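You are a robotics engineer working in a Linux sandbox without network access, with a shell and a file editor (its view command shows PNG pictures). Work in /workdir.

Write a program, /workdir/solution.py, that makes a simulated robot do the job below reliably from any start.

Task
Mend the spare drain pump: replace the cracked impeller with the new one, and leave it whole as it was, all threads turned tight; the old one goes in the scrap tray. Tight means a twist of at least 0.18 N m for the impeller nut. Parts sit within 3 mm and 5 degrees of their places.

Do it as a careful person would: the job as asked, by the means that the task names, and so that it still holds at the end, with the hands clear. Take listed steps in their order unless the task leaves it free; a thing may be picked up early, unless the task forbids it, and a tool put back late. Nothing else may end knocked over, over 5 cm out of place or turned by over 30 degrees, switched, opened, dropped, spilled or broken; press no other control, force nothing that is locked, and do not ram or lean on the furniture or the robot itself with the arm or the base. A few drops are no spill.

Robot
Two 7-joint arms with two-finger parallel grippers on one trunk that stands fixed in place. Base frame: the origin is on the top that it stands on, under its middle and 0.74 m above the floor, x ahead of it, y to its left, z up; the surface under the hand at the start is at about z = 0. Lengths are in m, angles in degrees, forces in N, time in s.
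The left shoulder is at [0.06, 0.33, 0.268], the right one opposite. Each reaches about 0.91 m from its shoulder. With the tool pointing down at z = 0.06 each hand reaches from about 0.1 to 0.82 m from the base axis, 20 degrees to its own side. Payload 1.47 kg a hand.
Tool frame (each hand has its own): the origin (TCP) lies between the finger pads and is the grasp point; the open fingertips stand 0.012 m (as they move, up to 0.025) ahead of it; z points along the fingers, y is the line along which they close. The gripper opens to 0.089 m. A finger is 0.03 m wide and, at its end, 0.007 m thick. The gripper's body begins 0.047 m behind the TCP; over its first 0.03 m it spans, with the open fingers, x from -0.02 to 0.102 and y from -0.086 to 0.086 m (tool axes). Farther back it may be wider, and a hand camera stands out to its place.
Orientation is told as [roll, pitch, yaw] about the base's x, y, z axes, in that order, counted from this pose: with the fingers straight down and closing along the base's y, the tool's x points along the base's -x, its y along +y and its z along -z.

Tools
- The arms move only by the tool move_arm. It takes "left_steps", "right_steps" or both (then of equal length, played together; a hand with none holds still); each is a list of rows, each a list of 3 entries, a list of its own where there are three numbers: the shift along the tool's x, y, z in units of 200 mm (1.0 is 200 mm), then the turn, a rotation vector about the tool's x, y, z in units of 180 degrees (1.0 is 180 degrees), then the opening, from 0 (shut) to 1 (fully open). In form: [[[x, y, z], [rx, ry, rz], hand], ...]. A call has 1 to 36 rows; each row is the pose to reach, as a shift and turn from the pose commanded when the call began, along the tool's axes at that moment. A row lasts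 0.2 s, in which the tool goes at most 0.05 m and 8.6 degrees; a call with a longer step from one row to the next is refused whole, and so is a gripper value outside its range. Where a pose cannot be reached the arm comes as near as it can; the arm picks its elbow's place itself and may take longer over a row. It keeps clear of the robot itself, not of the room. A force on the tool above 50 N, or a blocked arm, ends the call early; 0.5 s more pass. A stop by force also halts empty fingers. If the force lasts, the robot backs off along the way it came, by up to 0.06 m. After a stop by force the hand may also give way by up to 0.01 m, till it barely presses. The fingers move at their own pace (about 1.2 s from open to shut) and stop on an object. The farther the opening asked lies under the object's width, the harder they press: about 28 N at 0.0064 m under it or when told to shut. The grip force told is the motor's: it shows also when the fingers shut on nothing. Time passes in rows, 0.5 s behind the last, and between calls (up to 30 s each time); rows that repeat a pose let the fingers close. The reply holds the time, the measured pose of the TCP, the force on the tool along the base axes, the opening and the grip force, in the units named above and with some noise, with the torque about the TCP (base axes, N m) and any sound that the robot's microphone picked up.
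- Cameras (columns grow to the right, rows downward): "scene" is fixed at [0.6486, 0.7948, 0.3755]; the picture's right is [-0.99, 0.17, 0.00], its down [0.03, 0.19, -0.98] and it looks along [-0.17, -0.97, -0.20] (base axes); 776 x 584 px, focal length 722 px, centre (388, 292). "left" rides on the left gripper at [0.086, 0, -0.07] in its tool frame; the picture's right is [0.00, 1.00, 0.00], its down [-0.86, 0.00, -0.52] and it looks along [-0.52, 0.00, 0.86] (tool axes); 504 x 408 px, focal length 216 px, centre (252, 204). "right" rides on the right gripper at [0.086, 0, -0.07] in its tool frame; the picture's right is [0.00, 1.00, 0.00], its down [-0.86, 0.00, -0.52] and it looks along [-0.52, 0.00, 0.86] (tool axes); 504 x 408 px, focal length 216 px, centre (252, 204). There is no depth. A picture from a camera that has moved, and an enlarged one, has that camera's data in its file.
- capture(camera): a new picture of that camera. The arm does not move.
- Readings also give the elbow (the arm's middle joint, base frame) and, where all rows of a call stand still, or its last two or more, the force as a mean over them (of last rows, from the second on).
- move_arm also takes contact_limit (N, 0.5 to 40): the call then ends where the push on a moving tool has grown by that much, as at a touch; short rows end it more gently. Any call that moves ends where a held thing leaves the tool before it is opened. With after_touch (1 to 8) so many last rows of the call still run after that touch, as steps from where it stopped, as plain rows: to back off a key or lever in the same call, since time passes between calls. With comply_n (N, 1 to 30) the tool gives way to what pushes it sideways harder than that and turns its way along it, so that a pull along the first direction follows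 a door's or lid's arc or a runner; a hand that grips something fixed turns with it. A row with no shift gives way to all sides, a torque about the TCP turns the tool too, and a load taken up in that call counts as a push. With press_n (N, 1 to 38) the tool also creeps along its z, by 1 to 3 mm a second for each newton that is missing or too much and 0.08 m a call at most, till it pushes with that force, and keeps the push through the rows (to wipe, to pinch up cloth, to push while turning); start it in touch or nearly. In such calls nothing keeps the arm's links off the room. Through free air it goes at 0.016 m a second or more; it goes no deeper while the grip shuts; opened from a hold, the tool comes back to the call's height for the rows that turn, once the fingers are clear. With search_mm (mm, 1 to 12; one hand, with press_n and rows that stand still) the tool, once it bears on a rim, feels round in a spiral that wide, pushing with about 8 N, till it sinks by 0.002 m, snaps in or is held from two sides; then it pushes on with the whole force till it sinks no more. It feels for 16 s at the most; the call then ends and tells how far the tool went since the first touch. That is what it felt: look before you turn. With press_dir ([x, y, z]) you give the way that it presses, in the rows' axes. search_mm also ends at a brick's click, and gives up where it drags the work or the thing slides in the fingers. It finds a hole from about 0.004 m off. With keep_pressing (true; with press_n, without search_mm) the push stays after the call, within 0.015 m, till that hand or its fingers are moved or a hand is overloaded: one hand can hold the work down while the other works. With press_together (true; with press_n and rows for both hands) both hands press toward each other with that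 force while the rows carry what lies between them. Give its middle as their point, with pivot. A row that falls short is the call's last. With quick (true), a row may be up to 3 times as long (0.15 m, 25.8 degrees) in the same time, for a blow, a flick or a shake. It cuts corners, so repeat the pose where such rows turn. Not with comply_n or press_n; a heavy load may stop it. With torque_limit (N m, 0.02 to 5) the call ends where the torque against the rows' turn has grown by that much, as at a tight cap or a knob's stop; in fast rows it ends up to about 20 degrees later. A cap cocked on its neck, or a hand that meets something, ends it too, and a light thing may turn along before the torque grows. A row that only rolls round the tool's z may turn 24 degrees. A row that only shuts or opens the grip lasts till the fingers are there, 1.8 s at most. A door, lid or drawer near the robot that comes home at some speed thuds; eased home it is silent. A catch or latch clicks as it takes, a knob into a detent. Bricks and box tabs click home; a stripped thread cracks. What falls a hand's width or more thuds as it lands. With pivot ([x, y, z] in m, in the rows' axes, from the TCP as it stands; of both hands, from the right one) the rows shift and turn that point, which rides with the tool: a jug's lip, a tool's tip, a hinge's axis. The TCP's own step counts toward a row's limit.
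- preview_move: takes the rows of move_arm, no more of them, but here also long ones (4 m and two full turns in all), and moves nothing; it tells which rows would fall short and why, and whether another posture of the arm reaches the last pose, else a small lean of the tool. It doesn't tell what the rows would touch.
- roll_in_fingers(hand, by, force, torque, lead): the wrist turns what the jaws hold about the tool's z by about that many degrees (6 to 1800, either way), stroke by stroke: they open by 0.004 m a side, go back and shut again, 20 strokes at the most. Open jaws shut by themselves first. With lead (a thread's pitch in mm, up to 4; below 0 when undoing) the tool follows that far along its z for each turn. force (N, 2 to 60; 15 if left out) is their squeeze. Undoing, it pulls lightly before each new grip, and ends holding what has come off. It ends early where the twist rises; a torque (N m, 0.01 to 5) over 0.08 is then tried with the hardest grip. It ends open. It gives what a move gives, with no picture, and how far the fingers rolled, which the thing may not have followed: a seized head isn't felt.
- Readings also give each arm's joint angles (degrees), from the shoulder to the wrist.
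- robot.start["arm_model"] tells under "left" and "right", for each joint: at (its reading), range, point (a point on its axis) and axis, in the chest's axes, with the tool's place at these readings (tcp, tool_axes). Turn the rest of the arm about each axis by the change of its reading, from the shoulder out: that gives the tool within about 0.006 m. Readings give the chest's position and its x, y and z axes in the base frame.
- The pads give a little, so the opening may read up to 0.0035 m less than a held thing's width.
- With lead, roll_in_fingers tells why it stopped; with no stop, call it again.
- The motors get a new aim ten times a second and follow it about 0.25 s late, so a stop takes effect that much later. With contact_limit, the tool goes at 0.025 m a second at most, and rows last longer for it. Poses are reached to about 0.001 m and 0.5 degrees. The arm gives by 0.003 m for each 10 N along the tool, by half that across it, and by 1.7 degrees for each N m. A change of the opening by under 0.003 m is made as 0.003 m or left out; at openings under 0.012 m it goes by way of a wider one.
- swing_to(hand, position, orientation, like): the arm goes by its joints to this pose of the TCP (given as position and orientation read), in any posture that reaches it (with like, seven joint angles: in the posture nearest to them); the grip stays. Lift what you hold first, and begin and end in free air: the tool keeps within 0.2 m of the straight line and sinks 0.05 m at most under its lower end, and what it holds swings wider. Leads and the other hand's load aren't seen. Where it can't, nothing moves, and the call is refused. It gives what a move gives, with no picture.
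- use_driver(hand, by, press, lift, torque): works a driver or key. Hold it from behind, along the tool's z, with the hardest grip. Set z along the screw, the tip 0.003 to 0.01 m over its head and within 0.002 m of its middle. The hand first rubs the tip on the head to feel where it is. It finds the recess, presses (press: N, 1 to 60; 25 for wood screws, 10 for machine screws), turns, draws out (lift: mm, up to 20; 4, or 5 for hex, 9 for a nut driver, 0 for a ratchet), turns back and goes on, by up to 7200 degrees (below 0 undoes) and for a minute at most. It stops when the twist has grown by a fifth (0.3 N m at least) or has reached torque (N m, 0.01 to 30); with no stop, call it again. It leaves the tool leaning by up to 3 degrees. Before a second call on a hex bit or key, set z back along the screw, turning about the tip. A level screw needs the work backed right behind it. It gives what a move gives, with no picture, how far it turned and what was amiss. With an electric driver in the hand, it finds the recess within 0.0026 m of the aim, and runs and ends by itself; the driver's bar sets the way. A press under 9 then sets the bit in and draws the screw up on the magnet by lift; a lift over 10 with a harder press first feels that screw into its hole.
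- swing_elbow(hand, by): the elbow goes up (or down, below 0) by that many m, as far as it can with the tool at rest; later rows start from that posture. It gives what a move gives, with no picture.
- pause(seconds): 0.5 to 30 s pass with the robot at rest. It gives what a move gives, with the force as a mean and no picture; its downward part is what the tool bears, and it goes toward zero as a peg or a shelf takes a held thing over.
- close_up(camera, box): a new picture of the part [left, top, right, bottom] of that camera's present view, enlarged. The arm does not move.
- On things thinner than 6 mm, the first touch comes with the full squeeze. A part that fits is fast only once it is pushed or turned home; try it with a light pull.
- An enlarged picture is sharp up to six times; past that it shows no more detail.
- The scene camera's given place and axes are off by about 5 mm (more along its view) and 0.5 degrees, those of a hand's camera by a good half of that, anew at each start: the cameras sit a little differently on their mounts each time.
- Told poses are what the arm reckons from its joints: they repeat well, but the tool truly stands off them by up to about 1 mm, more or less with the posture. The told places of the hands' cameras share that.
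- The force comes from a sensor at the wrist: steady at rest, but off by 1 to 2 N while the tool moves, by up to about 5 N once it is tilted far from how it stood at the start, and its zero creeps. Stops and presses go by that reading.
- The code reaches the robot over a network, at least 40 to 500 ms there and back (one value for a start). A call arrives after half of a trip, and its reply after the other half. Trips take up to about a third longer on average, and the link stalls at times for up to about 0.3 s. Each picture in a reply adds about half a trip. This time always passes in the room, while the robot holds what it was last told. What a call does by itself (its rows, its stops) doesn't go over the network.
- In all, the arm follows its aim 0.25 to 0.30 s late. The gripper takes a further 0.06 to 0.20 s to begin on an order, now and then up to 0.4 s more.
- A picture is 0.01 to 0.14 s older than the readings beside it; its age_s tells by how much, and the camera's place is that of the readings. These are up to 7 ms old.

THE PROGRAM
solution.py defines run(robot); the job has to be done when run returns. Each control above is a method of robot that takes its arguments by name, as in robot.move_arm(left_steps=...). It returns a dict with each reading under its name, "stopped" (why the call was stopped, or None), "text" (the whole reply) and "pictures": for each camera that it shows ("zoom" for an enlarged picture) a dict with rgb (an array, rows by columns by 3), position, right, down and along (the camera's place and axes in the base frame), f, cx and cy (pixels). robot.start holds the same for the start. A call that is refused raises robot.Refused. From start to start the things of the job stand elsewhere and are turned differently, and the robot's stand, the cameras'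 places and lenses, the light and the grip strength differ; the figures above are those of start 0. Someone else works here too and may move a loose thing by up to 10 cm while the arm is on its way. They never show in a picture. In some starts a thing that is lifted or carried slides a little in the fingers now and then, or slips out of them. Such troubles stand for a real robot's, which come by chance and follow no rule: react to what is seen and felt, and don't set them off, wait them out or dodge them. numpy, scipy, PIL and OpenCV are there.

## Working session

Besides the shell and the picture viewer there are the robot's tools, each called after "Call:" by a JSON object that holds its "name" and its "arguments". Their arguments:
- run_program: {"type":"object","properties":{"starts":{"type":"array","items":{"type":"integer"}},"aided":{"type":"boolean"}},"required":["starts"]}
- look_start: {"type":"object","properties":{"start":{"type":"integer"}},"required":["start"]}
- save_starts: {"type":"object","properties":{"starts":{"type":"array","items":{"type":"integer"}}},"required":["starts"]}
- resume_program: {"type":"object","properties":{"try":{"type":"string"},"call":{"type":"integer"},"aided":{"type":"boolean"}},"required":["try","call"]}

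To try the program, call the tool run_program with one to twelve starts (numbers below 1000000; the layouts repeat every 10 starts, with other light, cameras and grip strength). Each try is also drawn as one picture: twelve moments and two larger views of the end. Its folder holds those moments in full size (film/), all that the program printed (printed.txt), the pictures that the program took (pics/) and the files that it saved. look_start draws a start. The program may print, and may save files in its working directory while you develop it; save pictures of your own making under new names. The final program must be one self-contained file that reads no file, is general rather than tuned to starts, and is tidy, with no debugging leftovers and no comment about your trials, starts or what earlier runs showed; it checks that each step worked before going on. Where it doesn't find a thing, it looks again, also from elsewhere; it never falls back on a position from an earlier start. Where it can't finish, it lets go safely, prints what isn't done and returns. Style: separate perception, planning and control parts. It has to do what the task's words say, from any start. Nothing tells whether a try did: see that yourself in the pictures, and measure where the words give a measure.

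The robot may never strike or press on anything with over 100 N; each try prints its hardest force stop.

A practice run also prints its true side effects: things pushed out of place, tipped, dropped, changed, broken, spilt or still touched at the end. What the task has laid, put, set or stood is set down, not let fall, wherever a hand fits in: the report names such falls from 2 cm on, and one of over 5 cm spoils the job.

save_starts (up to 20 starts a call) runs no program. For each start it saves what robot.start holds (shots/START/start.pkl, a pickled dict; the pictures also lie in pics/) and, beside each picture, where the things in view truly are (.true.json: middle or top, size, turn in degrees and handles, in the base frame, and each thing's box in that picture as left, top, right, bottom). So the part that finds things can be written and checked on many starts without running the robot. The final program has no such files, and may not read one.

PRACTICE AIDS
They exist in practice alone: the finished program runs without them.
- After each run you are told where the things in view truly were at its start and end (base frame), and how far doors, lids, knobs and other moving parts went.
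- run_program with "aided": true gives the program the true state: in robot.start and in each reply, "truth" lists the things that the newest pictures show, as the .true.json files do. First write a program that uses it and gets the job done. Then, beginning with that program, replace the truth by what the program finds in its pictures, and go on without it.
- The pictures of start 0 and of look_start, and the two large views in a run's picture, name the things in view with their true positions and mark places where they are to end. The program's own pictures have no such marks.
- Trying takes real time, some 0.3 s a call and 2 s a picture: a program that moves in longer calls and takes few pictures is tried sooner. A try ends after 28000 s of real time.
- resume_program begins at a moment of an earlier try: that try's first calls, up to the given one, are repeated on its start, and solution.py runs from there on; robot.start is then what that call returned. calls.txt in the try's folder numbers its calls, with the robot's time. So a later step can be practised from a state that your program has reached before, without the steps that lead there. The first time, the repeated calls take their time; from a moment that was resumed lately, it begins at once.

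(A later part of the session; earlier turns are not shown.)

```bash
cd /workdir && cp pics/s1.png pics/s2.png; time python3 t12.py in_hand
```

```text
t1 s/087_zoom.png ('in_hand', 'inlet plate') [ 0.3  0.  -0.3  3.6  0.2  0.7  0.1]
t1 s/091_zoom.png ('in_hand', 'inlet plate') [ 0.2 -0.8  0.2  3.5  0.6  0.8  0.1]
t1 s/174_zoom.png ('in_hand', 'new impeller') [ 1.7 -0.4 -0.5  3.2  0.6  0.6  0.2]
t2 s/084_zoom.png ('in_hand', 'inlet plate') [-0.2 -0.   0.1  3.3  0.6  0.7  0.1]
t3 s/087_zoom.png ('in_hand', 'inlet plate') [ 0.6  0.1 -0.7  3.8  0.2  0.7  0.1]
t4 s/085_zoom.png ('in_hand', 'inlet plate') [-0.4  0.3 -0.   3.9  0.6  0.7  0.1]
t6 s/170_zoom.png ('in_hand', 'new impeller') truth [ 0.014 -0.177  0.    81.   ] found None 0.3
t7 s/087_zoom.png ('in_hand', 'inlet plate') [ 0.5  0.3 -1.1  3.   0.8  0.8  0.1]
t9 s/087_zoom.png ('in_hand', 'inlet plate') [ 0.2  0.1 -0.5  3.1  0.5  0.7  0.1]
11 s/085_zoom.png ('in_hand', 'inlet plate') [ 0.5 -0.1 -0.1  3.3  0.1  0.7  0.1]
11 s/250_zoom.png ('in_hand', 'inlet plate') [ 0.2 -0.4  0.1  3.1  0.2  0.7  0.1]
24 s/086_zoom.png ('in_hand', 'inlet plate') [ 0.2  1.1 -0.4  4.3  0.3  0.7  0.1]
24 s/256_zoom.png ('in_hand', 'strainer') [ 2.4 -0.9 -1.   0.   1.5  0.4  0.1]
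25 s/085_zoom.png ('in_hand', 'inlet plate') [ 0.6  0.2 -0.8  3.1  0.4  0.7  0.1]
26 s/135_zoom.png ('in_hand', 'impeller nut') truth [  0.28   0.03   0.06 -98.  ] found None 0.26
27 s/086_zoom.png ('in_hand', 'inlet plate') truth [   0.1305    0.0801    0.142  -179.    ] found None 0.31
28 s/083_zoom.png ('in_hand', 'inlet plate') [ 0.4 -0.2 -0.6  3.8  0.2  0.7  0.1]
31 s/087_zoom.png ('in_hand', 'inlet plate') [-0.6 -0.1 -0.2  3.4  0.7  0.8  0.1]
32 s/083_zoom.png ('in_hand', 'inlet plate') [-0.2  0.4 -0.4  3.4  0.5  0.7  0.1]
32 s/087_zoom.png ('in_hand', 'inlet plate') [ 0.2  1.  -0.2  3.1  0.4  0.8  0.1]
32 s/263_zoom.png ('in_hand', 'inlet plate') [-0.2  0.5 -0.3  3.   0.1  0.7  0.1]
34 s/045_zoom.png ('in_hand', 'strainer') truth [   0.131    0.03     0.184 -180.   ] found None 0.38
34 s/266_zoom.png ('in_hand', 'strainer') [-0.9  1.3  1.8  0.   2.   0.4  0.1]
in_hand cracked impeller high 22 mean [ 0.81  0.05 -0.5   0.    0.44  0.61  0.16] sd [0.34 0.36 0.33 0.   0.19] min s 0.52
in_hand cracked impeller low 22 mean [ 0.78  0.05 -0.6   0.    0.51  0.62  0.17] sd [0.41 0.41 0.27 0.   0.22] min s 0.51
in_hand impeller nut high 43 mean [ 0.01  0.12 -0.59  0.    0.44  0.85  0.05] sd [0.44 0.39 0.38 0.   0.26] min s 0.8
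in_hand impeller nut low 41 mean [ 0.01 -0.01 -0.42  0.    0.55  0.87  0.05] sd [0.46 0.51 0.38 0.   0.32] min s 0.82
in_hand inlet plate high 36 mean [ 0.12  0.03 -0.45  1.67  0.39  0.72  0.07] sd [0.26 0.33 0.37 1.43 0.19] min s 0.62
in_hand inlet plate low 36 mean [ 0.04  0.11 -0.39  2.19  0.34  0.75  0.07] sd [0.48 0.48 0.46 1.45 0.2 ] min s 0.63
in_hand new impeller high 22 mean [ 0.67 -0.11 -0.42  0.16  0.42  0.66  0.12] sd [0.43 0.37 0.43 0.36 0.17] min s 0.58
in_hand new impeller low 42 mean [ 0.57  0.03 -0.51  0.02  0.59  0.67  0.12] sd [0.58 0.43 0.44 0.88 0.4 ] min s 0.6
in_hand strainer high 36 mean [-0.03 -0.09  0.03  0.    0.39  0.69  0.07] sd [0.71 0.45 0.53 0.   0.37] min s 0.41
in_hand strainer low 35 mean [ 0.55  0.03 -0.4   0.    0.34  0.76  0.06] sd [0.54 0.4  0.34 0.   0.15] min s 0.58
real	0m33.695s
user	0m33.139s
sys	0m0.650s
```

View /workdir/pics/s2.png

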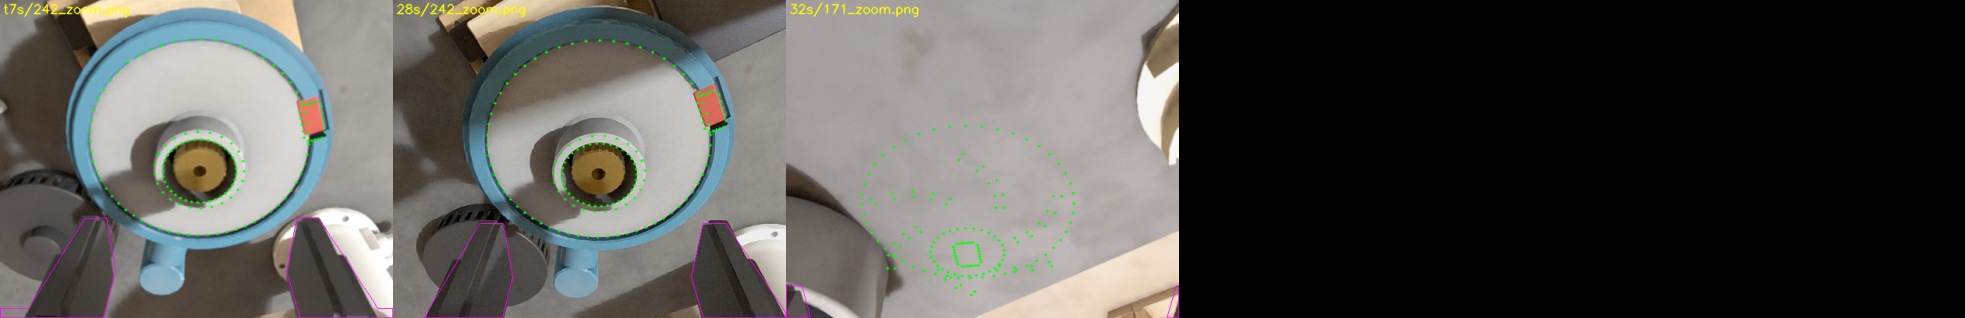

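```bash
cd /workdir && ls && wc -l src/*.py && cat build.sh && cat src/a_common.py
```

```text
acc.pkl
build.sh
cal.py
data.py
dev_log.py
dev_truth.py
ed.py
exp.py
exp_tail.py
kin.py
kin0.py
last.sh
lg.py
lib0.py
mock.py
mounts.pkl
pics
pv.py
runs
sheet.py
shots
solution.py
src
start0
states.pkl
t1.py
t10.py
t11.py
t12.py
t2.py
t3.py
t4.py
t5.py
t6.py
t7.py
t8.py
t9.py
util.py
  146 src/a_common.py
  246 src/b1_core.py
  242 src/b2_eyes.py
  219 src/c_planning.py
  191 src/d_control.py
  450 src/e_job.py
 1494 total
#!/bin/bash
# build.sh truth|log|final
cd /workdir
case $1 in
truth) cat src/a_common.py src/c_planning.py src/d_control.py src/e_job.py dev_log.py dev_truth.py > solution.py;;
log) cat src/a_common.py src/b_perception.py src/c_planning.py src/d_control.py src/e_job.py dev_log.py dev_eyes.py > solution.py;;
final) cat src/a_common.py src/b_perception.py src/c_planning.py src/d_control.py src/e_job.py > solution.py;;
esac
python3 -m pyflakes solution.py 2>/dev/null; python3 -c "import solution"; wc -l solution.py
"""Replace the cracked impeller of the spare drain pump.

The strainer, the inlet plate and the nut are taken off and set aside, the old impeller goes into
the scrap tray, and the pump is built up again round the new one.

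Lengths are in m and angles in degrees. A hand's pose is (x, y, z, yaw, lean): fingers down, turned
by yaw about the vertical and leant about the line along which they close. A thing's place is
(x, y, z, yaw): the middle of its underside and the way that it faces.
"""
from dataclasses import dataclass, field
from functools import partial
from itertools import islice, product

import cv2
import numpy as np
from scipy.ndimage import uniform_filter1d
from scipy.spatial.transform import Rotation


# ======================================================================================
# Geometry, and the things of the job
# ======================================================================================

UP = np.array([0.0, 0.0, 1.0])
FINGERS_DOWN = np.diag([-1.0, 1.0, -1.0])
FULL_OPENING = 0.0887


class Trouble(Exception):
    """A step did not work."""


class Lost(Trouble):
    """The part is not in the hand."""


def wrap(angle, period=360.0):
    return (angle + period / 2) % period - period / 2


def heading(angle):
    return np.array([np.cos(np.radians(angle)), np.sin(np.radians(angle))])


def bearing(vector):
    return float(np.degrees(np.arctan2(vector[1], vector[0])))


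def turn(axis, angle):
    return Rotation.from_euler(axis, angle, degrees=True).as_matrix()


def is_within(points, place, size, margin=0.0):
    """Whether points lie over the footprint of a box, grown by the margin."""
    inside = (points[..., :2] - place[:2]) @ turn("z", place[3])[:2, :2]
    return np.all(np.abs(inside) < np.array(size[:2]) / 2 + margin, axis=-1)


def tool_axes(pose):
    return turn("z", pose[3]) @ FINGERS_DOWN @ turn("y", pose[4])


def moved(pose, x=0.0, y=0.0, z=0.0, yaw=0.0):
    return np.asarray(pose) + [x, y, z, yaw, 0.0]


def backed(pose, distance):
    """The pose drawn back along the fingers."""
    return moved(pose, *(-distance * tool_axes(pose)[:, 2]))


def tip_reach(opening):
    """How far the fingertips stand ahead of the TCP: their links swing them out as they close."""
    link = 0.055
    return 0.0247 - link + np.sqrt(link ** 2 - ((opening - 0.018) / 2) ** 2)


@dataclass(frozen=True)
class Part:
    name: str
    radius: float
    height: float
    width: float      # of the round boss by which it is held
    boss: float       # the fingertips stay this high over its underside
    seat: float       # height of its underside in the pump
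    period: float     # it fits again after this much of a turn


STRAINER = Part("strainer", 0.0705, 0.048, 0.040, 0.0345, 0.144, 360.0)
PLATE = Part("inlet plate", 0.058, 0.025, 0.044, 0.009, 0.142, 360.0)
NUT = Part("impeller nut", 0.013, 0.015, 0.026, 0.0035, 0.149, 360.0)
OLD_IMPELLER = Part("cracked impeller", 0.040, 0.024, 0.026, 0.0163, 0.125, 180.0)
NEW_IMPELLER = Part("new impeller", 0.040, 0.024, 0.026, 0.0163, 0.125, 180.0)

THREAD_PITCH = 0.001
TIGHT = 0.18          # N m
CASING_TOP = 0.151
BOARD_SIZE = (0.180, 0.200, 0.012)
OUTLET = (0.106, -125.0, 0.150)     # its top: distance and bearing from the pump's axis, and height
TRAY_SIZE = (0.130, 0.150, 0.028)
TRAY_FLOOR = 0.004
LEAFLET_SIZE = (0.193, 0.420, 0.265)


@dataclass
class Hold:
    """How a part sits in the hand."""
    part: Part
    offset: np.ndarray    # the middle of its underside, in the tool frame
    yaw: float            # its yaw less the hand's
    lean: float           # the hand's lean at which it is level

    @classmethod
    def of(cls, part, place, pose):
        return cls(part, tool_axes(pose).T @ (place[:3] - pose[:3]), place[3] - pose[3], pose[4])

    def pose_for(self, place):
        pose = np.array([0.0, 0.0, 0.0, place[3] - self.yaw, self.lean])
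        pose[:3] = place[:3] - tool_axes(pose) @ self.offset
        return pose

    def pose_at(self, point, yaw):
        return self.pose_for(np.append(point[:3], yaw + self.yaw))

    def is_square(self):
        """Whether it is level, and near the middle of the fingers."""
        return abs(self.lean) < 3.0 and abs(self.offset[0]) < 0.006

    def place_at(self, pose):
        return np.append(pose[:3] + tool_axes(pose) @ self.offset, pose[3] + self.yaw)


@dataclass
class Bench:
    """What is known of the workplace."""
    pump: np.ndarray = None       # faces the way of the notch in its casing
    tray: np.ndarray = None
    leaflet: np.ndarray = None
    room: np.ndarray = None       # (x, y, distance to the nearest thing or edge) over the bare top
    places: dict = field(default_factory=dict)

    def in_pump(self, place):
        return np.linalg.norm(place[:2] - self.pump[:2]) < 0.06 and place[2] > 0.1

    def in_tray(self, place):
        return is_within(place, self.tray, TRAY_SIZE, -0.03) and place[2] < 0.02
```

```bash
cd /workdir && cat src/b1_core.py
```

```text
# ======================================================================================
# Perception: pictures, and outlines fitted to their edges
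# ======================================================================================

def corners(*ranges):
    return np.array(list(product(*ranges)))


def hand_shapes(opening):
    """Convex pieces of the hand that its own camera sees, as points in the tool frame."""
    tip, half = tip_reach(opening), opening / 2
    shapes = [corners((-0.03, 0.022), (-0.06, 0.06), (-0.049, -0.06))]
    for side in (-1, 1):
        finger = np.vstack([corners((-0.013, 0.013), (half + 0.0003, half + 0.008), (tip,)),
                            corners((-0.014, 0.014), (half + 0.0003, half + 0.013), (tip - 0.05,))])
        link = np.vstack([corners((-0.013, 0.013), (half + 0.002, half + 0.02), (tip - 0.036,)),
                          corners((-0.013, 0.013), (0.02 + half / 2, 0.036 + half), (-0.055,))])
        shapes += [finger * [1, side, 1], link * [1, side, 1]]
    return shapes


class View:
    """A picture with its camera. The mount is how far the camera truly stands off its told place."""

    def __init__(self, picture, side, frame, opening, mount):
        self.side, self.frame = side, frame
        self.rgb = np.asarray(picture["rgb"], np.float32)
        self.f, self.centre = float(picture["f"]), np.array([picture["cx"], picture["cy"]], float) - 0.5
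        self.told = np.array(picture["position"], float), np.array([picture[k] for k in ("right", "down", "along")], float)
        self.position, self.axes = self.camera(mount)
        self.clear = np.ones(self.rgb.shape[:2], np.float32)
        self.fields = {}
        for shape in hand_shapes(opening):
            self.hide(frame[0] + shape @ frame[1].T)

    def camera(self, mount):
        position, axes = self.told
        return position + mount[:3] @ axes, Rotation.from_rotvec(mount[3:]).as_matrix() @ axes

    def project(self, points, mount=None):
        position, axes = (self.position, self.axes) if mount is None else self.camera(mount)
        seen = (points - position) @ axes.T
        return self.centre + self.f * seen[..., :2] / np.maximum(seen[..., 2:], 0.004)

    def hide(self, points):
        """Leave the picture of a convex thing out of account."""
        cv2.fillConvexPoly(self.clear, cv2.convexHull(np.clip(self.project(points), -9000, 9000).astype(np.int32)), 0.0)

    def pixel_size(self, point):
        return np.linalg.norm(point[:3] - self.position) / self.f

    @staticmethod
    def sample(image, pixels):
        """The image's values at the pixels; nought outside it."""
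        flat = pixels.reshape(-1, 2).astype(np.float32)
        padded = np.resize(flat, (len(flat) // 1024 + 1, 1024, 2))
        values = cv2.remap(image, padded, None, cv2.INTER_LINEAR).reshape(-1, *image.shape[2:])
        return values[:len(flat)].reshape(pixels.shape[:-1] + image.shape[2:])

    def colours(self, points):
        """(log of red over green, log of green over blue, log of green) at the points; NaN where they don't show."""
        pixels = self.project(points)
        red, green, blue = np.moveaxis(np.log(self.sample(self.rgb, pixels) + 8), -1, 0)
        shown = self.sample(self.clear, pixels) > 0.99
        return np.where(shown[..., None], np.stack([red - green, green - blue, green], axis=-1), np.nan)

    def edges(self, blur):
        """For each pixel, how clear an edge there is (0 to 1) and twice the angle of its normal, as a vector."""
        if blur not in self.fields:
            smooth = cv2.GaussianBlur(np.log(self.rgb + 15), (0, 0), blur)
            slope = cv2.Sobel(smooth, cv2.CV_32F, 1, 0, ksize=1) + 1j * cv2.Sobel(smooth, cv2.CV_32F, 0, 1, ksize=1)
            power = (np.abs(slope) ** 2).sum(axis=2)
            around = cv2.GaussianBlur(np.minimum(power, 30 * np.median(power)), (0, 0), 2 * blur)
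            field = (slope ** 2).sum(axis=2) / (power + around + 2 * np.median(power) + 1e-6) * self.clear
            self.fields[blur] = np.dstack([field.real, field.imag]).astype(np.float32)
        return self.fields[blur]

    def edges_on(self, points, blur):
        """The edges as they would lie on a level plane through the points: complex numbers, by the base's axes."""
        pixels = self.project(points)
        field = self.sample(self.edges(blur), pixels)
        field = field[..., 0] + 1j * field[..., 1]
        normal = np.sqrt(field)
        rays = points - self.position
        depth = rays @ self.axes[2]
        across = normal.real[..., None] * self.axes[0, :2] + normal.imag[..., None] * self.axes[1, :2]
        tilt = (normal.real * (rays @ self.axes[0]) + normal.imag * (rays @ self.axes[1])) / np.maximum(depth, 0.004)
        level = (across - tilt[..., None] * self.axes[2, :2]) @ [1, 1j]
        return np.abs(field) * level ** 2 / (np.abs(level) ** 2 + 1e-12) * (depth > 0.004)

    def find_edges(self, pixels, normals, reach):
        """Along each normal, the offset of the likeliest edge within reach, and how clear it is (0 to 1)."""
        scale = max(1, round(reach / 4))
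        if ("smooth", scale) not in self.fields:
            smooth = cv2.GaussianBlur(self.rgb, (0, 0), 0.8 * scale)
            self.fields["smooth", scale] = smooth, np.median(np.linalg.norm(smooth[scale:] - smooth[:-scale], axis=2))
        smooth, grain = self.fields["smooth", scale]
        offsets = scale * np.arange(-np.ceil(2 * reach / scale) - 2, np.ceil(2 * reach / scale) + 3) / 2
        grid = pixels[:, None, None] + offsets[:, None, None] * normals[:, None, None] \
            + scale * np.array([-2.0, 0.0, 2.0])[:, None] * (normals[:, ::-1] * [1, -1])[:, None, None]
        profile = self.sample(smooth, grid).mean(axis=2)
        slope = np.linalg.norm(profile[:, 2:] - profile[:, :-2], axis=2)
        faint = 0.02 * (profile[:, 1:-1].mean(axis=2) + 25) + 1.5 * grain
        clearness = (slope ** 2 / (slope ** 2 + faint ** 2))[:, 1:-1]
        before, here, after = slope[:, :-2], slope[:, 1:-1], slope[:, 2:]
        merit = clearness * ((here > before) & (here >= after)) * np.exp(-(offsets[2:-2] / reach) ** 2)
        best = np.arange(len(pixels)), merit.argmax(axis=1)
        shift = (before - after)[best] / (4 * np.minimum((before + after - 2 * here)[best], -1e-6))
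        seen = self.sample(self.clear, grid[:, [0, len(offsets) // 2, -1], 1]).min(axis=1) > 0.99
        return offsets[2:-2][best[1]] + scale * np.clip(shift, -0.25, 0.25), clearness[best] * (merit[best] > 0), seen


def ring(radius, z, count=48):
    """A curve is rows of (point, direction along it)."""
    return np.array([[*(radius * heading(a)), z, *heading(a + 90), 0.0] for a in np.arange(count) * 360.0 / count])


def line(start, end, count):
    start, end = np.array(start, float), np.array(end, float)
    way = (end - start) / np.linalg.norm(end - start)
    return np.array([[*(start + (end - start) * (k + 0.5) / count), *way] for k in range(count)])


def oblong(x, y, z, count, inset=0.0):
    """The sides of a level rectangle, less a piece at each corner."""
    return np.vstack([line((s * x / 2, inset - y / 2, z), (s * x / 2, y / 2 - inset, z), count) for s in (-1, 1)]
                     + [line((inset - x / 2, s * y / 2, z), (x / 2 - inset, s * y / 2, z), count) for s in (-1, 1)])


def shifted(curve, x, y=0.0, z=0.0):
    return curve + [x, y, z, 0, 0, 0]


def turned(curve, angle):
    return (curve.reshape(-1, 3) @ turn("z", angle).T).reshape(-1, 6)


class Outline:
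    """The edges of a thing in its own frame, and the round bodies (radius, low, high) that may hide some of them."""

    def __init__(self, curves, bodies=()):
        self.curve, self.bodies = np.vstack(curves), bodies

    @staticmethod
    def stance(place):
        """The axes of a thing whose place may go on with its tilts about the base's x and y."""
        tilt = np.radians([*place[4:6], 0.0]) if len(place) > 4 else np.zeros(3)
        return Rotation.from_rotvec(tilt).as_matrix() @ turn("z", place[3])

    def at(self, place):
        axes = self.stance(place)
        return place[:3] + self.curve[:, :3] @ axes.T, self.curve[:, 3:] @ axes.T

    def unhidden(self, place, view):
        points, shown = self.curve[:, :3], np.ones(len(self.curve), bool)
        rays = (view.position - place[:3]) @ self.stance(place) - points
        nearest = -(points[:, :2] * rays[:, :2]).sum(axis=1) / (rays[:, :2] ** 2).sum(axis=1)
        for radius, low, high in self.bodies:
            span = np.sort((np.array([[low + 0.0005], [high - 0.0005]]) - points[:, 2]) / rays[:, 2], axis=0)
            share = np.clip(nearest, np.maximum(span[0], 0), span[1])
            shown &= (span[1] < 0) | (np.linalg.norm(points[:, :2] + share[:, None] * rays[:, :2], axis=1) > radius - 0.0001)
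        return shown

    def match(self, place, view, reach):
        """For the points that show: their numbers, the edge pixels found for them, the normals there, and weights."""
        points, ways = self.at(place)
        pixels = view.project(points)
        normals = (view.project(points + 1e-4 * ways) - pixels)[:, ::-1] * [1, -1]
        normals /= np.linalg.norm(normals, axis=1, keepdims=True) + 1e-12
        offsets, clearness, seen = view.find_edges(pixels, normals, reach)
        shown = np.flatnonzero(seen & self.unhidden(place, view))
        return shown, (pixels + offsets[:, None] * normals)[shown], normals[shown], clearness[shown]

    def misses(self, place, view, match, mount=None):
        shown, pixels, normals, _ = match
        return ((view.project(self.at(place)[0][shown], mount) - pixels) * normals).sum(axis=1)

    def support(self, place, view):
        """How well the edges that show lie on edges of the picture, from 0 to 1."""
        match = self.match(place, view, 3.0)
        slack = max(1.0, 0.0003 / view.pixel_size(place))
        agreed = match[3] * np.exp(-(self.misses(place, view, match) / slack) ** 2 / 2)
        return float(agreed.sum() / max(len(agreed), 0.35 * len(self.curve)))

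    def fit(self, view, guess, spread, reach):
        """The place near the guess at which the outline lies best on the edges; spread is how far it may be off."""
        free = np.flatnonzero(spread)

        def placed(steps):
            return guess + np.bincount(free, steps * spread[free], len(guess))

        steps = np.zeros(len(free))
        for span in np.geomspace(max(3.0, reach / view.pixel_size(guess)), 2.0, 5):
            match = self.match(placed(steps), view, span)
            steps = solve(lambda steps: self.misses(placed(steps), view, match) / (0.5 * span), steps, match[3])
        return placed(steps)

    def vote(self, views, guess, spread, reach):
        """Let each view find the outline near the guess; gives the support of the better half, and their mean place."""
        fits = [self.fit(view, guess, spread, reach) for view in views]
        supports = np.array([self.support(place, view) for place, view in zip(fits, views)])
        return np.sort(supports)[len(views) // 2:][-4:].mean(), np.average(fits, axis=0, weights=supports ** 4 + 1e-9)

    def candidates(self, views, middle, span, cell, yaws, count):
        """The places on a level grid round the middle at which the outline meets most edges."""
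        def edges(points):
            return sum(view.edges_on(points, max(1.0, round(0.9 * cell / view.pixel_size(middle)))) for view in views)

        weights = ((self.curve[:, 3:5] @ [1j, -1]) ** 2).astype(np.complex64)
        return [place for _, place in sweep(self.curve[:, :3], weights, edges, middle, span, cell, yaws, count)]


def sweep(points, weights, field, middle, span, cell, yaws, count):
    """Slide and turn the points over a level grid; gives the highest weighted sums of the field at them, with their places.

    Complex weights and values stand for edges, by twice the angle of their normal."""
    counts = np.round(np.broadcast_to(span, 2) / cell).astype(int)
    rim = int(np.linalg.norm(points[:, :2], axis=1).max() / cell) + 2
    axes = [middle[k] + cell * np.arange(-counts[k] - rim, counts[k] + rim + 1) for k in (0, 1)]
    grid = np.stack(np.meshgrid(*axes, [middle[2]], indexing="ij"), axis=-1)[:, :, 0]
    scores = np.zeros((len(yaws), *(2 * counts + 1)), np.float32)
    for level in np.unique(points[:, 2]):
        values, at_level = field(grid + UP * level), points[:, 2] == level
        for score, yaw in zip(scores, yaws):
            spin = np.exp(-2j * np.radians(yaw)) if np.iscomplexobj(weights) else 1.0
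            cells = rim + np.round(points[at_level] @ turn("z", yaw).T / cell).astype(int)
            for (i, j, _), weight in zip(cells, np.conj(weights[at_level]) * spin):
                score += (weight * values[i:i + score.shape[0], j:j + score.shape[1]]).real
    grid, best, found = grid[rim:-rim, rim:-rim], scores.max(axis=0), []
    while len(found) < count and best.max() > 0:
        at = np.unravel_index(best.argmax(), best.shape)
        found.append((best[at], np.append(grid[at], yaws[scores[:, at[0], at[1]].argmax()])))
        best[np.linalg.norm(grid - grid[at], axis=2) < 4 * cell] = 0
    return found


def solve(misses, steps, weights):
    """Robust least squares: the steps, each expected within about 1 of nought, that make the misses least."""
    for _ in range(3):
        now = misses(steps)
        slopes = np.column_stack([misses(steps + 1e-3 * unit) - now for unit in np.eye(len(steps))]) / 1e-3
        weighted = slopes.T * (0.3 * weights / (1 + now ** 2) ** 2)
        steps = steps - np.linalg.solve(weighted @ slopes + np.eye(len(steps)), weighted @ now + steps)
    return steps
```

```bash
cd /workdir && cat src/b2_eyes.py
```

```text
# ======================================================================================
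# Perception: the things of the job
# ======================================================================================

def vane_edges():
    rows, winding = [], 2300.0      # degrees for each m of radius
    for radius, side in product(np.linspace(0.018, 0.036, 5), (-1, 1)):
        angle = 90 + winding * (radius - 0.0384)
        course = angle + np.degrees(np.arctan(radius * np.radians(winding)))
        rows.append([*(radius * heading(angle) + side * 0.0014 * heading(course + 90)), 0.015, *heading(course), 0.0])
    return np.vstack([turned(np.array(rows), angle) for angle in range(0, 360, 60)])


def column_points(place, radius, height):
    return place[:3] + np.vstack([ring(radius, z, 12)[:, :3] for z in (0, height)])


def leaflet_sheet(margin, count=12):
    """Points round the leaflet's slanting sheet, so far outside its edges."""
    depth, length, height = LEAFLET_SIZE
    foot, top = np.array([depth / 2, 0, 0]), np.array([-0.054, 0, height])
    slope = np.linalg.norm(top - foot)
    return (foot + top) / 2 + oblong(slope + 2 * margin, length + 2 * margin, 0, count)[:, :2] @ [(top - foot) / slope, [0, 1, 0]]


def mean_colours(views, points):
    colours = np.array([view.colours(points) for view in views])
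    return np.nansum(colours, axis=0) / np.maximum(np.isfinite(colours).sum(axis=0), 1e-9)


def paleness(views, points):
    return np.clip(mean_colours(views, points) @ PALE, 3.8, 5.2)


def bright_lines(views, grid):
    """For each point of a grid, how clearly it lies on or beside a thin, bright line (0 to 1)."""
    total = count = 0.0
    for view in views:
        light = view.colours(grid)[..., 2].astype(np.float32)
        lines = cv2.morphologyEx(np.nan_to_num(light, nan=9.0), cv2.MORPH_TOPHAT, np.ones((5, 5)))
        total = total + cv2.GaussianBlur(cv2.dilate(np.minimum(lines / 0.25, 1) * np.isfinite(light), np.ones((3, 3))), (0, 0), 0.8)
        count = count + np.isfinite(light)
    return total / np.maximum(count, min(len(views), 3))


def best_bearing(views, middle, distance, hue):
    """The bearing from the middle at which the colour has most of a hue, and how much that is."""
    angles = np.arange(0.0, 360.0, 1.5)
    amounts = mean_colours(views, middle[:3] + distance * np.column_stack([*heading(angles), 0 * angles])) @ hue
    amounts = uniform_filter1d(amounts, 11, mode="wrap")
    return angles[amounts.argmax()], amounts.max()


RED, BLUE, PALE = np.array([[1.0, -0.8, 0.0], [-1.0, -1.0, 0.0], [-1.5, -2.5, 1.0]])
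SHADE_FREE = np.array([[4.0, 4.0, 1.0], [4.0, -4.0, 0.0]]).T     # two measures of a colour that shadows hardly change

TAB = shifted(oblong(0.0105, 0.0204, 0.0052, 5, 0.001), 0.0598)
HUB_HOLE = oblong(0.0084, 0.0124, 0.0243, 7, 0.0008)
IMPELLER_OUTLINE = Outline([ring(0.040, 0.004), ring(0.0129, 0.0237, 30), vane_edges(), HUB_HOLE], [(0.0129, 0, 0.0237)])
OUTLINES = {STRAINER: Outline([ring(0.0702, 0.0311, 72), ring(0.0192, 0.0477, 36), ring(0.0201, 0.0328, 24)], [(0.020, 0.031, 0.0477)]),
            PLATE: Outline([ring(0.0576, 0.005, 60), ring(0.0177, 0.0252, 36), ring(0.0215, 0.0251, 24), TAB], [(0.022, 0, 0.025)]),
            NUT: Outline([ring(0.0033, 0.0151, 24), ring(0.0121, 0.0151, 30), ring(0.0128, 0.014, 30)]),
            OLD_IMPELLER: IMPELLER_OUTLINE, NEW_IMPELLER: IMPELLER_OUTLINE}
SEATED_OUTLINES = {STRAINER: OUTLINES[STRAINER],
                   PLATE: Outline([OUTLINES[PLATE].curve, shifted(OUTLINES[NUT].curve[:54], 0, 0, NUT.seat - PLATE.seat)], OUTLINES[PLATE].bodies)}
BOARD_OUTLINE = Outline([oblong(*BOARD_SIZE, 16)], [(0.07, 0.02, 0.17)])
BENCH_MIDDLE, BENCH_SPAN = np.array([0.34, 0.0, 0.0]), (0.46, 0.6)
MOUNT_SPREAD = np.array([0.003, 0.003, 0.003, 0.005, 0.005, 0.005])
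LOOSE = np.array([0.003, 0.003, 0.005, 3.0, 3.0, 3.0])
ROUGH = np.array([0.005, 0.005, 0.002, 4.0])


def has_colour_of(part, place, views):
    face = ring(0.65 * part.radius, part.height if part is NUT else min(part.boss, 0.032) / 2, 24)[:, :3]
    colours = np.concatenate([view.colours(place[:3] + face) for view in views])
    if np.isnan(colours).all():
        return False
    red, yellow, light = np.nanmedian(colours, axis=0)
    return {STRAINER: abs(red) < 0.25 and abs(yellow) < 0.25 and light < 5.2,
            PLATE: abs(red) < 0.25 and abs(yellow) < 0.3,
            NUT: yellow > 0.4 or light > 5.4,
            OLD_IMPELLER: red - yellow / 2 > 0.08,
            NEW_IMPELLER: red - yellow / 2 < 0.08 and yellow > 0.0}[part]


class Eyes:
    """Finds the things in the hand cameras' pictures, and notes them on the bench."""

    def __init__(self, bench):
        self.bench = bench
        self.mounts = {side: np.zeros(6) for side in ("left", "right")}
        self.sightings = []

    def view(self, picture, side, frame, opening):
        return View(picture, side, frame, opening, self.mounts[side])

    # ---- the workplace

    def survey(self, views):
        """Find what the job needs; false if some of it does not show."""
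        bench = self.bench
        bench.pump = self.find_pump(views)
        if bench.pump is None:
            return False
        bench.leaflet = self.find_leaflet(views)
        for view in views:
            self.hide_furniture(view)
        bench.tray = self.best_tray(views, BENCH_MIDDLE, BENCH_SPAN)
        outline = OUTLINES[NEW_IMPELLER]
        votes = [outline.vote(views, place, ROUGH, 0.005)
                 for place in outline.candidates(views, BENCH_MIDDLE, BENCH_SPAN, 0.003, np.arange(0.0, 60.0, 10.0), 6)]
        impeller = best_of([vote for vote in votes if has_colour_of(NEW_IMPELLER, vote[1], views)], 0.5)
        if bench.tray is None or impeller is None:
            return False
        bench.places[NEW_IMPELLER] = impeller * [1, 1, 0, 1]
        bench.room = self.find_room(views)
        return True

    def find_pump(self, views):
        """The strainer gives its axis, and the blue outlet the way that it faces."""
        outline, votes = OUTLINES[STRAINER], []
        for place in outline.candidates(views, BENCH_MIDDLE + UP * STRAINER.seat, BENCH_SPAN, 0.005, [0.0], 4):
            support, place = outline.vote(views, place, ROUGH, 0.008)
            angle, blueness = best_bearing(views, [*place[:2], OUTLET[2]], OUTLET[0], BLUE)
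            votes.append((support * (blueness > 0.04), np.array([*place[:2], 0.0, angle - OUTLET[1]])))
        pump = best_of(votes, 0.4)
        if pump is not None:
            turns = [BOARD_OUTLINE.vote(views, pump + [0, 0, 0, angle], ROUGH, 0.006) for angle in (-10, -5, 0, 5, 10, 15)]
            pump[3] = best_of(turns, -1.0)[3]
        return pump

    def find_leaflet(self, views):
        """Its paper is paler than what shows round it."""
        border = np.vstack([leaflet_sheet(-0.008), leaflet_sheet(0.012)])
        weights = np.repeat([2.0, -2.0], len(border) // 2) / len(border)
        return best_of(sweep(border, weights, partial(paleness, views), BENCH_MIDDLE, BENCH_SPAN, 0.007, np.arange(0.0, 360.0, 3.0), 1), 0.2)

    def hide_furniture(self, view, with_pump=True):
        if with_pump:
            view.hide(column_points(self.bench.pump, 0.075, 0.176))
        if self.bench.leaflet is not None:
            view.hide(self.bench.leaflet[:3] + leaflet_sheet(0.008, 30) @ turn("z", self.bench.leaflet[3]).T)

    def best_tray(self, views, middle, span):
        """Its rim is a thin, bright line."""
        rings = [oblong(0.128 + margin, 0.148 + margin, TRAY_SIZE[2], 14, 0.004)[:, :3] for margin in (0, 0.03, -0.06)]
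        weights = np.repeat([1.0, -0.5, -0.5], len(rings[0])) / len(rings[0])
        return best_of(sweep(np.vstack(rings), weights, partial(bright_lines, views),
                             middle, span, 0.0025, np.arange(0.0, 180.0, 2.5), 4), 0.25)

    def find_tray(self, view):
        """See, from above its known place, where the tray stands by now."""
        self.hide_furniture(view)
        place = self.best_tray([view], self.bench.tray, 0.12)
        if place is not None:
            self.bench.tray = place

    def find_room(self, views):
        """The bare top is what looks like the top round the tray and the new impeller."""
        cell = 0.005
        axes = [BENCH_MIDDLE[k] + np.arange(-BENCH_SPAN[k], BENCH_SPAN[k], cell) for k in (0, 1)]
        grid = np.stack(np.meshgrid(*axes, [0.0], indexing="ij"), axis=-1)[:, :, 0]
        known = np.vstack([self.bench.tray[:3] + ring(0.12, 0)[:, :3], self.bench.places[NEW_IMPELLER][:3] + ring(0.06, 0)[:, :3]])
        votes = np.zeros(grid.shape[:2])
        for side in self.mounts:
            own = [view for view in views if view.side == side]
            usual = np.nanmedian(np.vstack([view.colours(known) for view in own] + [[0.05, 0.04, 4.6]]) @ SHADE_FREE, axis=0)
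            for view in own:
                unlike = np.abs(view.colours(grid) @ SHADE_FREE - usual).max(axis=2)
                votes += 1.0 * (unlike < 0.5) - 0.7 * (unlike > 0.5)
        for place, size in ((self.bench.tray, TRAY_SIZE), (self.bench.pump, BOARD_SIZE)):
            votes[is_within(grid, place, size)] = 0
        bare = cv2.medianBlur((votes > 0).astype(np.uint8), 3)
        room = cell * cv2.distanceTransform(np.pad(bare, 1), cv2.DIST_L2, 5)[1:-1, 1:-1]
        return np.dstack([grid[..., :2], room])[::3, ::3].reshape(-1, 3)

    # ---- the parts

    def sight_pump(self, part, views):
        """From views all round a seated part, work out the pump's axis and where the camera truly stands."""
        pump, outline, side = self.bench.pump, SEATED_OUTLINES[part], views[0].side
        place = np.array([*pump[:2], part.seat, pump[3]])
        if part is PLATE:
            place[3] = best_bearing(views, place + [0, 0, 0.005, 0], 0.06, RED)[0]
        sightings = list(self.sightings)
        for view in views:
            fit = self.fit_near(part, view, place, 0.02, (0, -0.005, 0.005, -0.01, 0.01), LOOSE * [1, 1, 1, 1, 0, 0])
            if fit is not None:
                sightings.append((part, view, outline.match(fit, view, 2.0)))
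        if len(sightings) < len(self.sightings) + 3:
            raise Trouble(f"the {part.name} can't be made out on the pump")

        def misses(steps, scale):
            mount, shift = steps[:6] * MOUNT_SPREAD, steps[6:] * [0.01, 0.01, 3.0, 0.01, 0.01]
            places = {part: place + [*shift[:2], 0, shift[2] * (part is PLATE)]}
            other = np.array([*pump[:2] + shift[3:], STRAINER.seat, pump[3]])
            return np.concatenate([SEATED_OUTLINES[seen].misses(places.get(seen, other), view, match, mount) / scale
                                   for seen, view, match in sightings])

        steps, weights = np.zeros(11), np.concatenate([match[3] for _, _, match in sightings])
        for scale in (30.0, 8.0, 3.0, 1.5):
            steps = solve(partial(misses, scale=scale), steps, weights)
        self.sightings, self.mounts[side] = sightings, steps[:6] * MOUNT_SPREAD
        pump += [*0.01 * steps[6:8], 0, (wrap(place[3] - pump[3]) + 3.0 * steps[8]) * (part is PLATE)]
        self.bench.places[part] = np.array([*pump[:2], part.seat, pump[3]])

    def fit_near(self, part, view, guess, span, rises, spread, turns=90.0):
        """The place, with its tilts, at which a part best fits within span of a guess, and at one of the rises above it."""
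        outline, fits = OUTLINES[part], []
        yaws = guess[3] + (np.zeros(1) if part.period == 360 else np.arange(-turns, turns, 4.0))
        cell = max(part.radius / 50, 0.0005, 1.2 * view.pixel_size(guess))
        spread = spread * [1, 1, 1, part not in (STRAINER, NUT), 1, 1]
        for rise in rises:
            for place in outline.candidates([view], guess + [0, 0, rise, 0], span, cell, yaws, 2):
                if part is PLATE:
                    angle, redness = best_bearing([view], place + [0, 0, 0.005, 0], 0.06, RED)
                    place[3] += wrap(angle - place[3]) * (redness > 0.25)
                place = outline.fit(view, np.append(place, [0.0, 0.0]), spread, part.radius / 15)
                fits.append((outline.support(place, view) * has_colour_of(part, place, [view]), place))
            if best_of(fits, 0.65) is not None:
                break
        self.log = fits
        return best_of(fits, 0.4)

    def measure(self, part, view, guess):
        """From a close-up, the exact place of a part that lies near a guess."""
        return self.fit_near(part, view, guess, 0.018, (0, 0.006, -0.006, 0.012, 0.018, 0.025), LOOSE)

    def in_hand(self, hold, view):
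        """How the part sits in the fingers now; it may have slid along them."""
        position, axes = view.frame
        yaw = bearing(axes[:, 1]) - 90
        guess = np.append(position + axes @ hold.offset, yaw + hold.yaw)
        return self.fit_near(hold.part, view, guess, 0.005, (0, -0.004, -0.008, -0.012), LOOSE, 20.0)


def best_of(votes, least):
    """The place with the most support, if that is enough."""
    support, place = max(votes, key=lambda vote: vote[0], default=(0.0, None))
    return place if support > least else None
```

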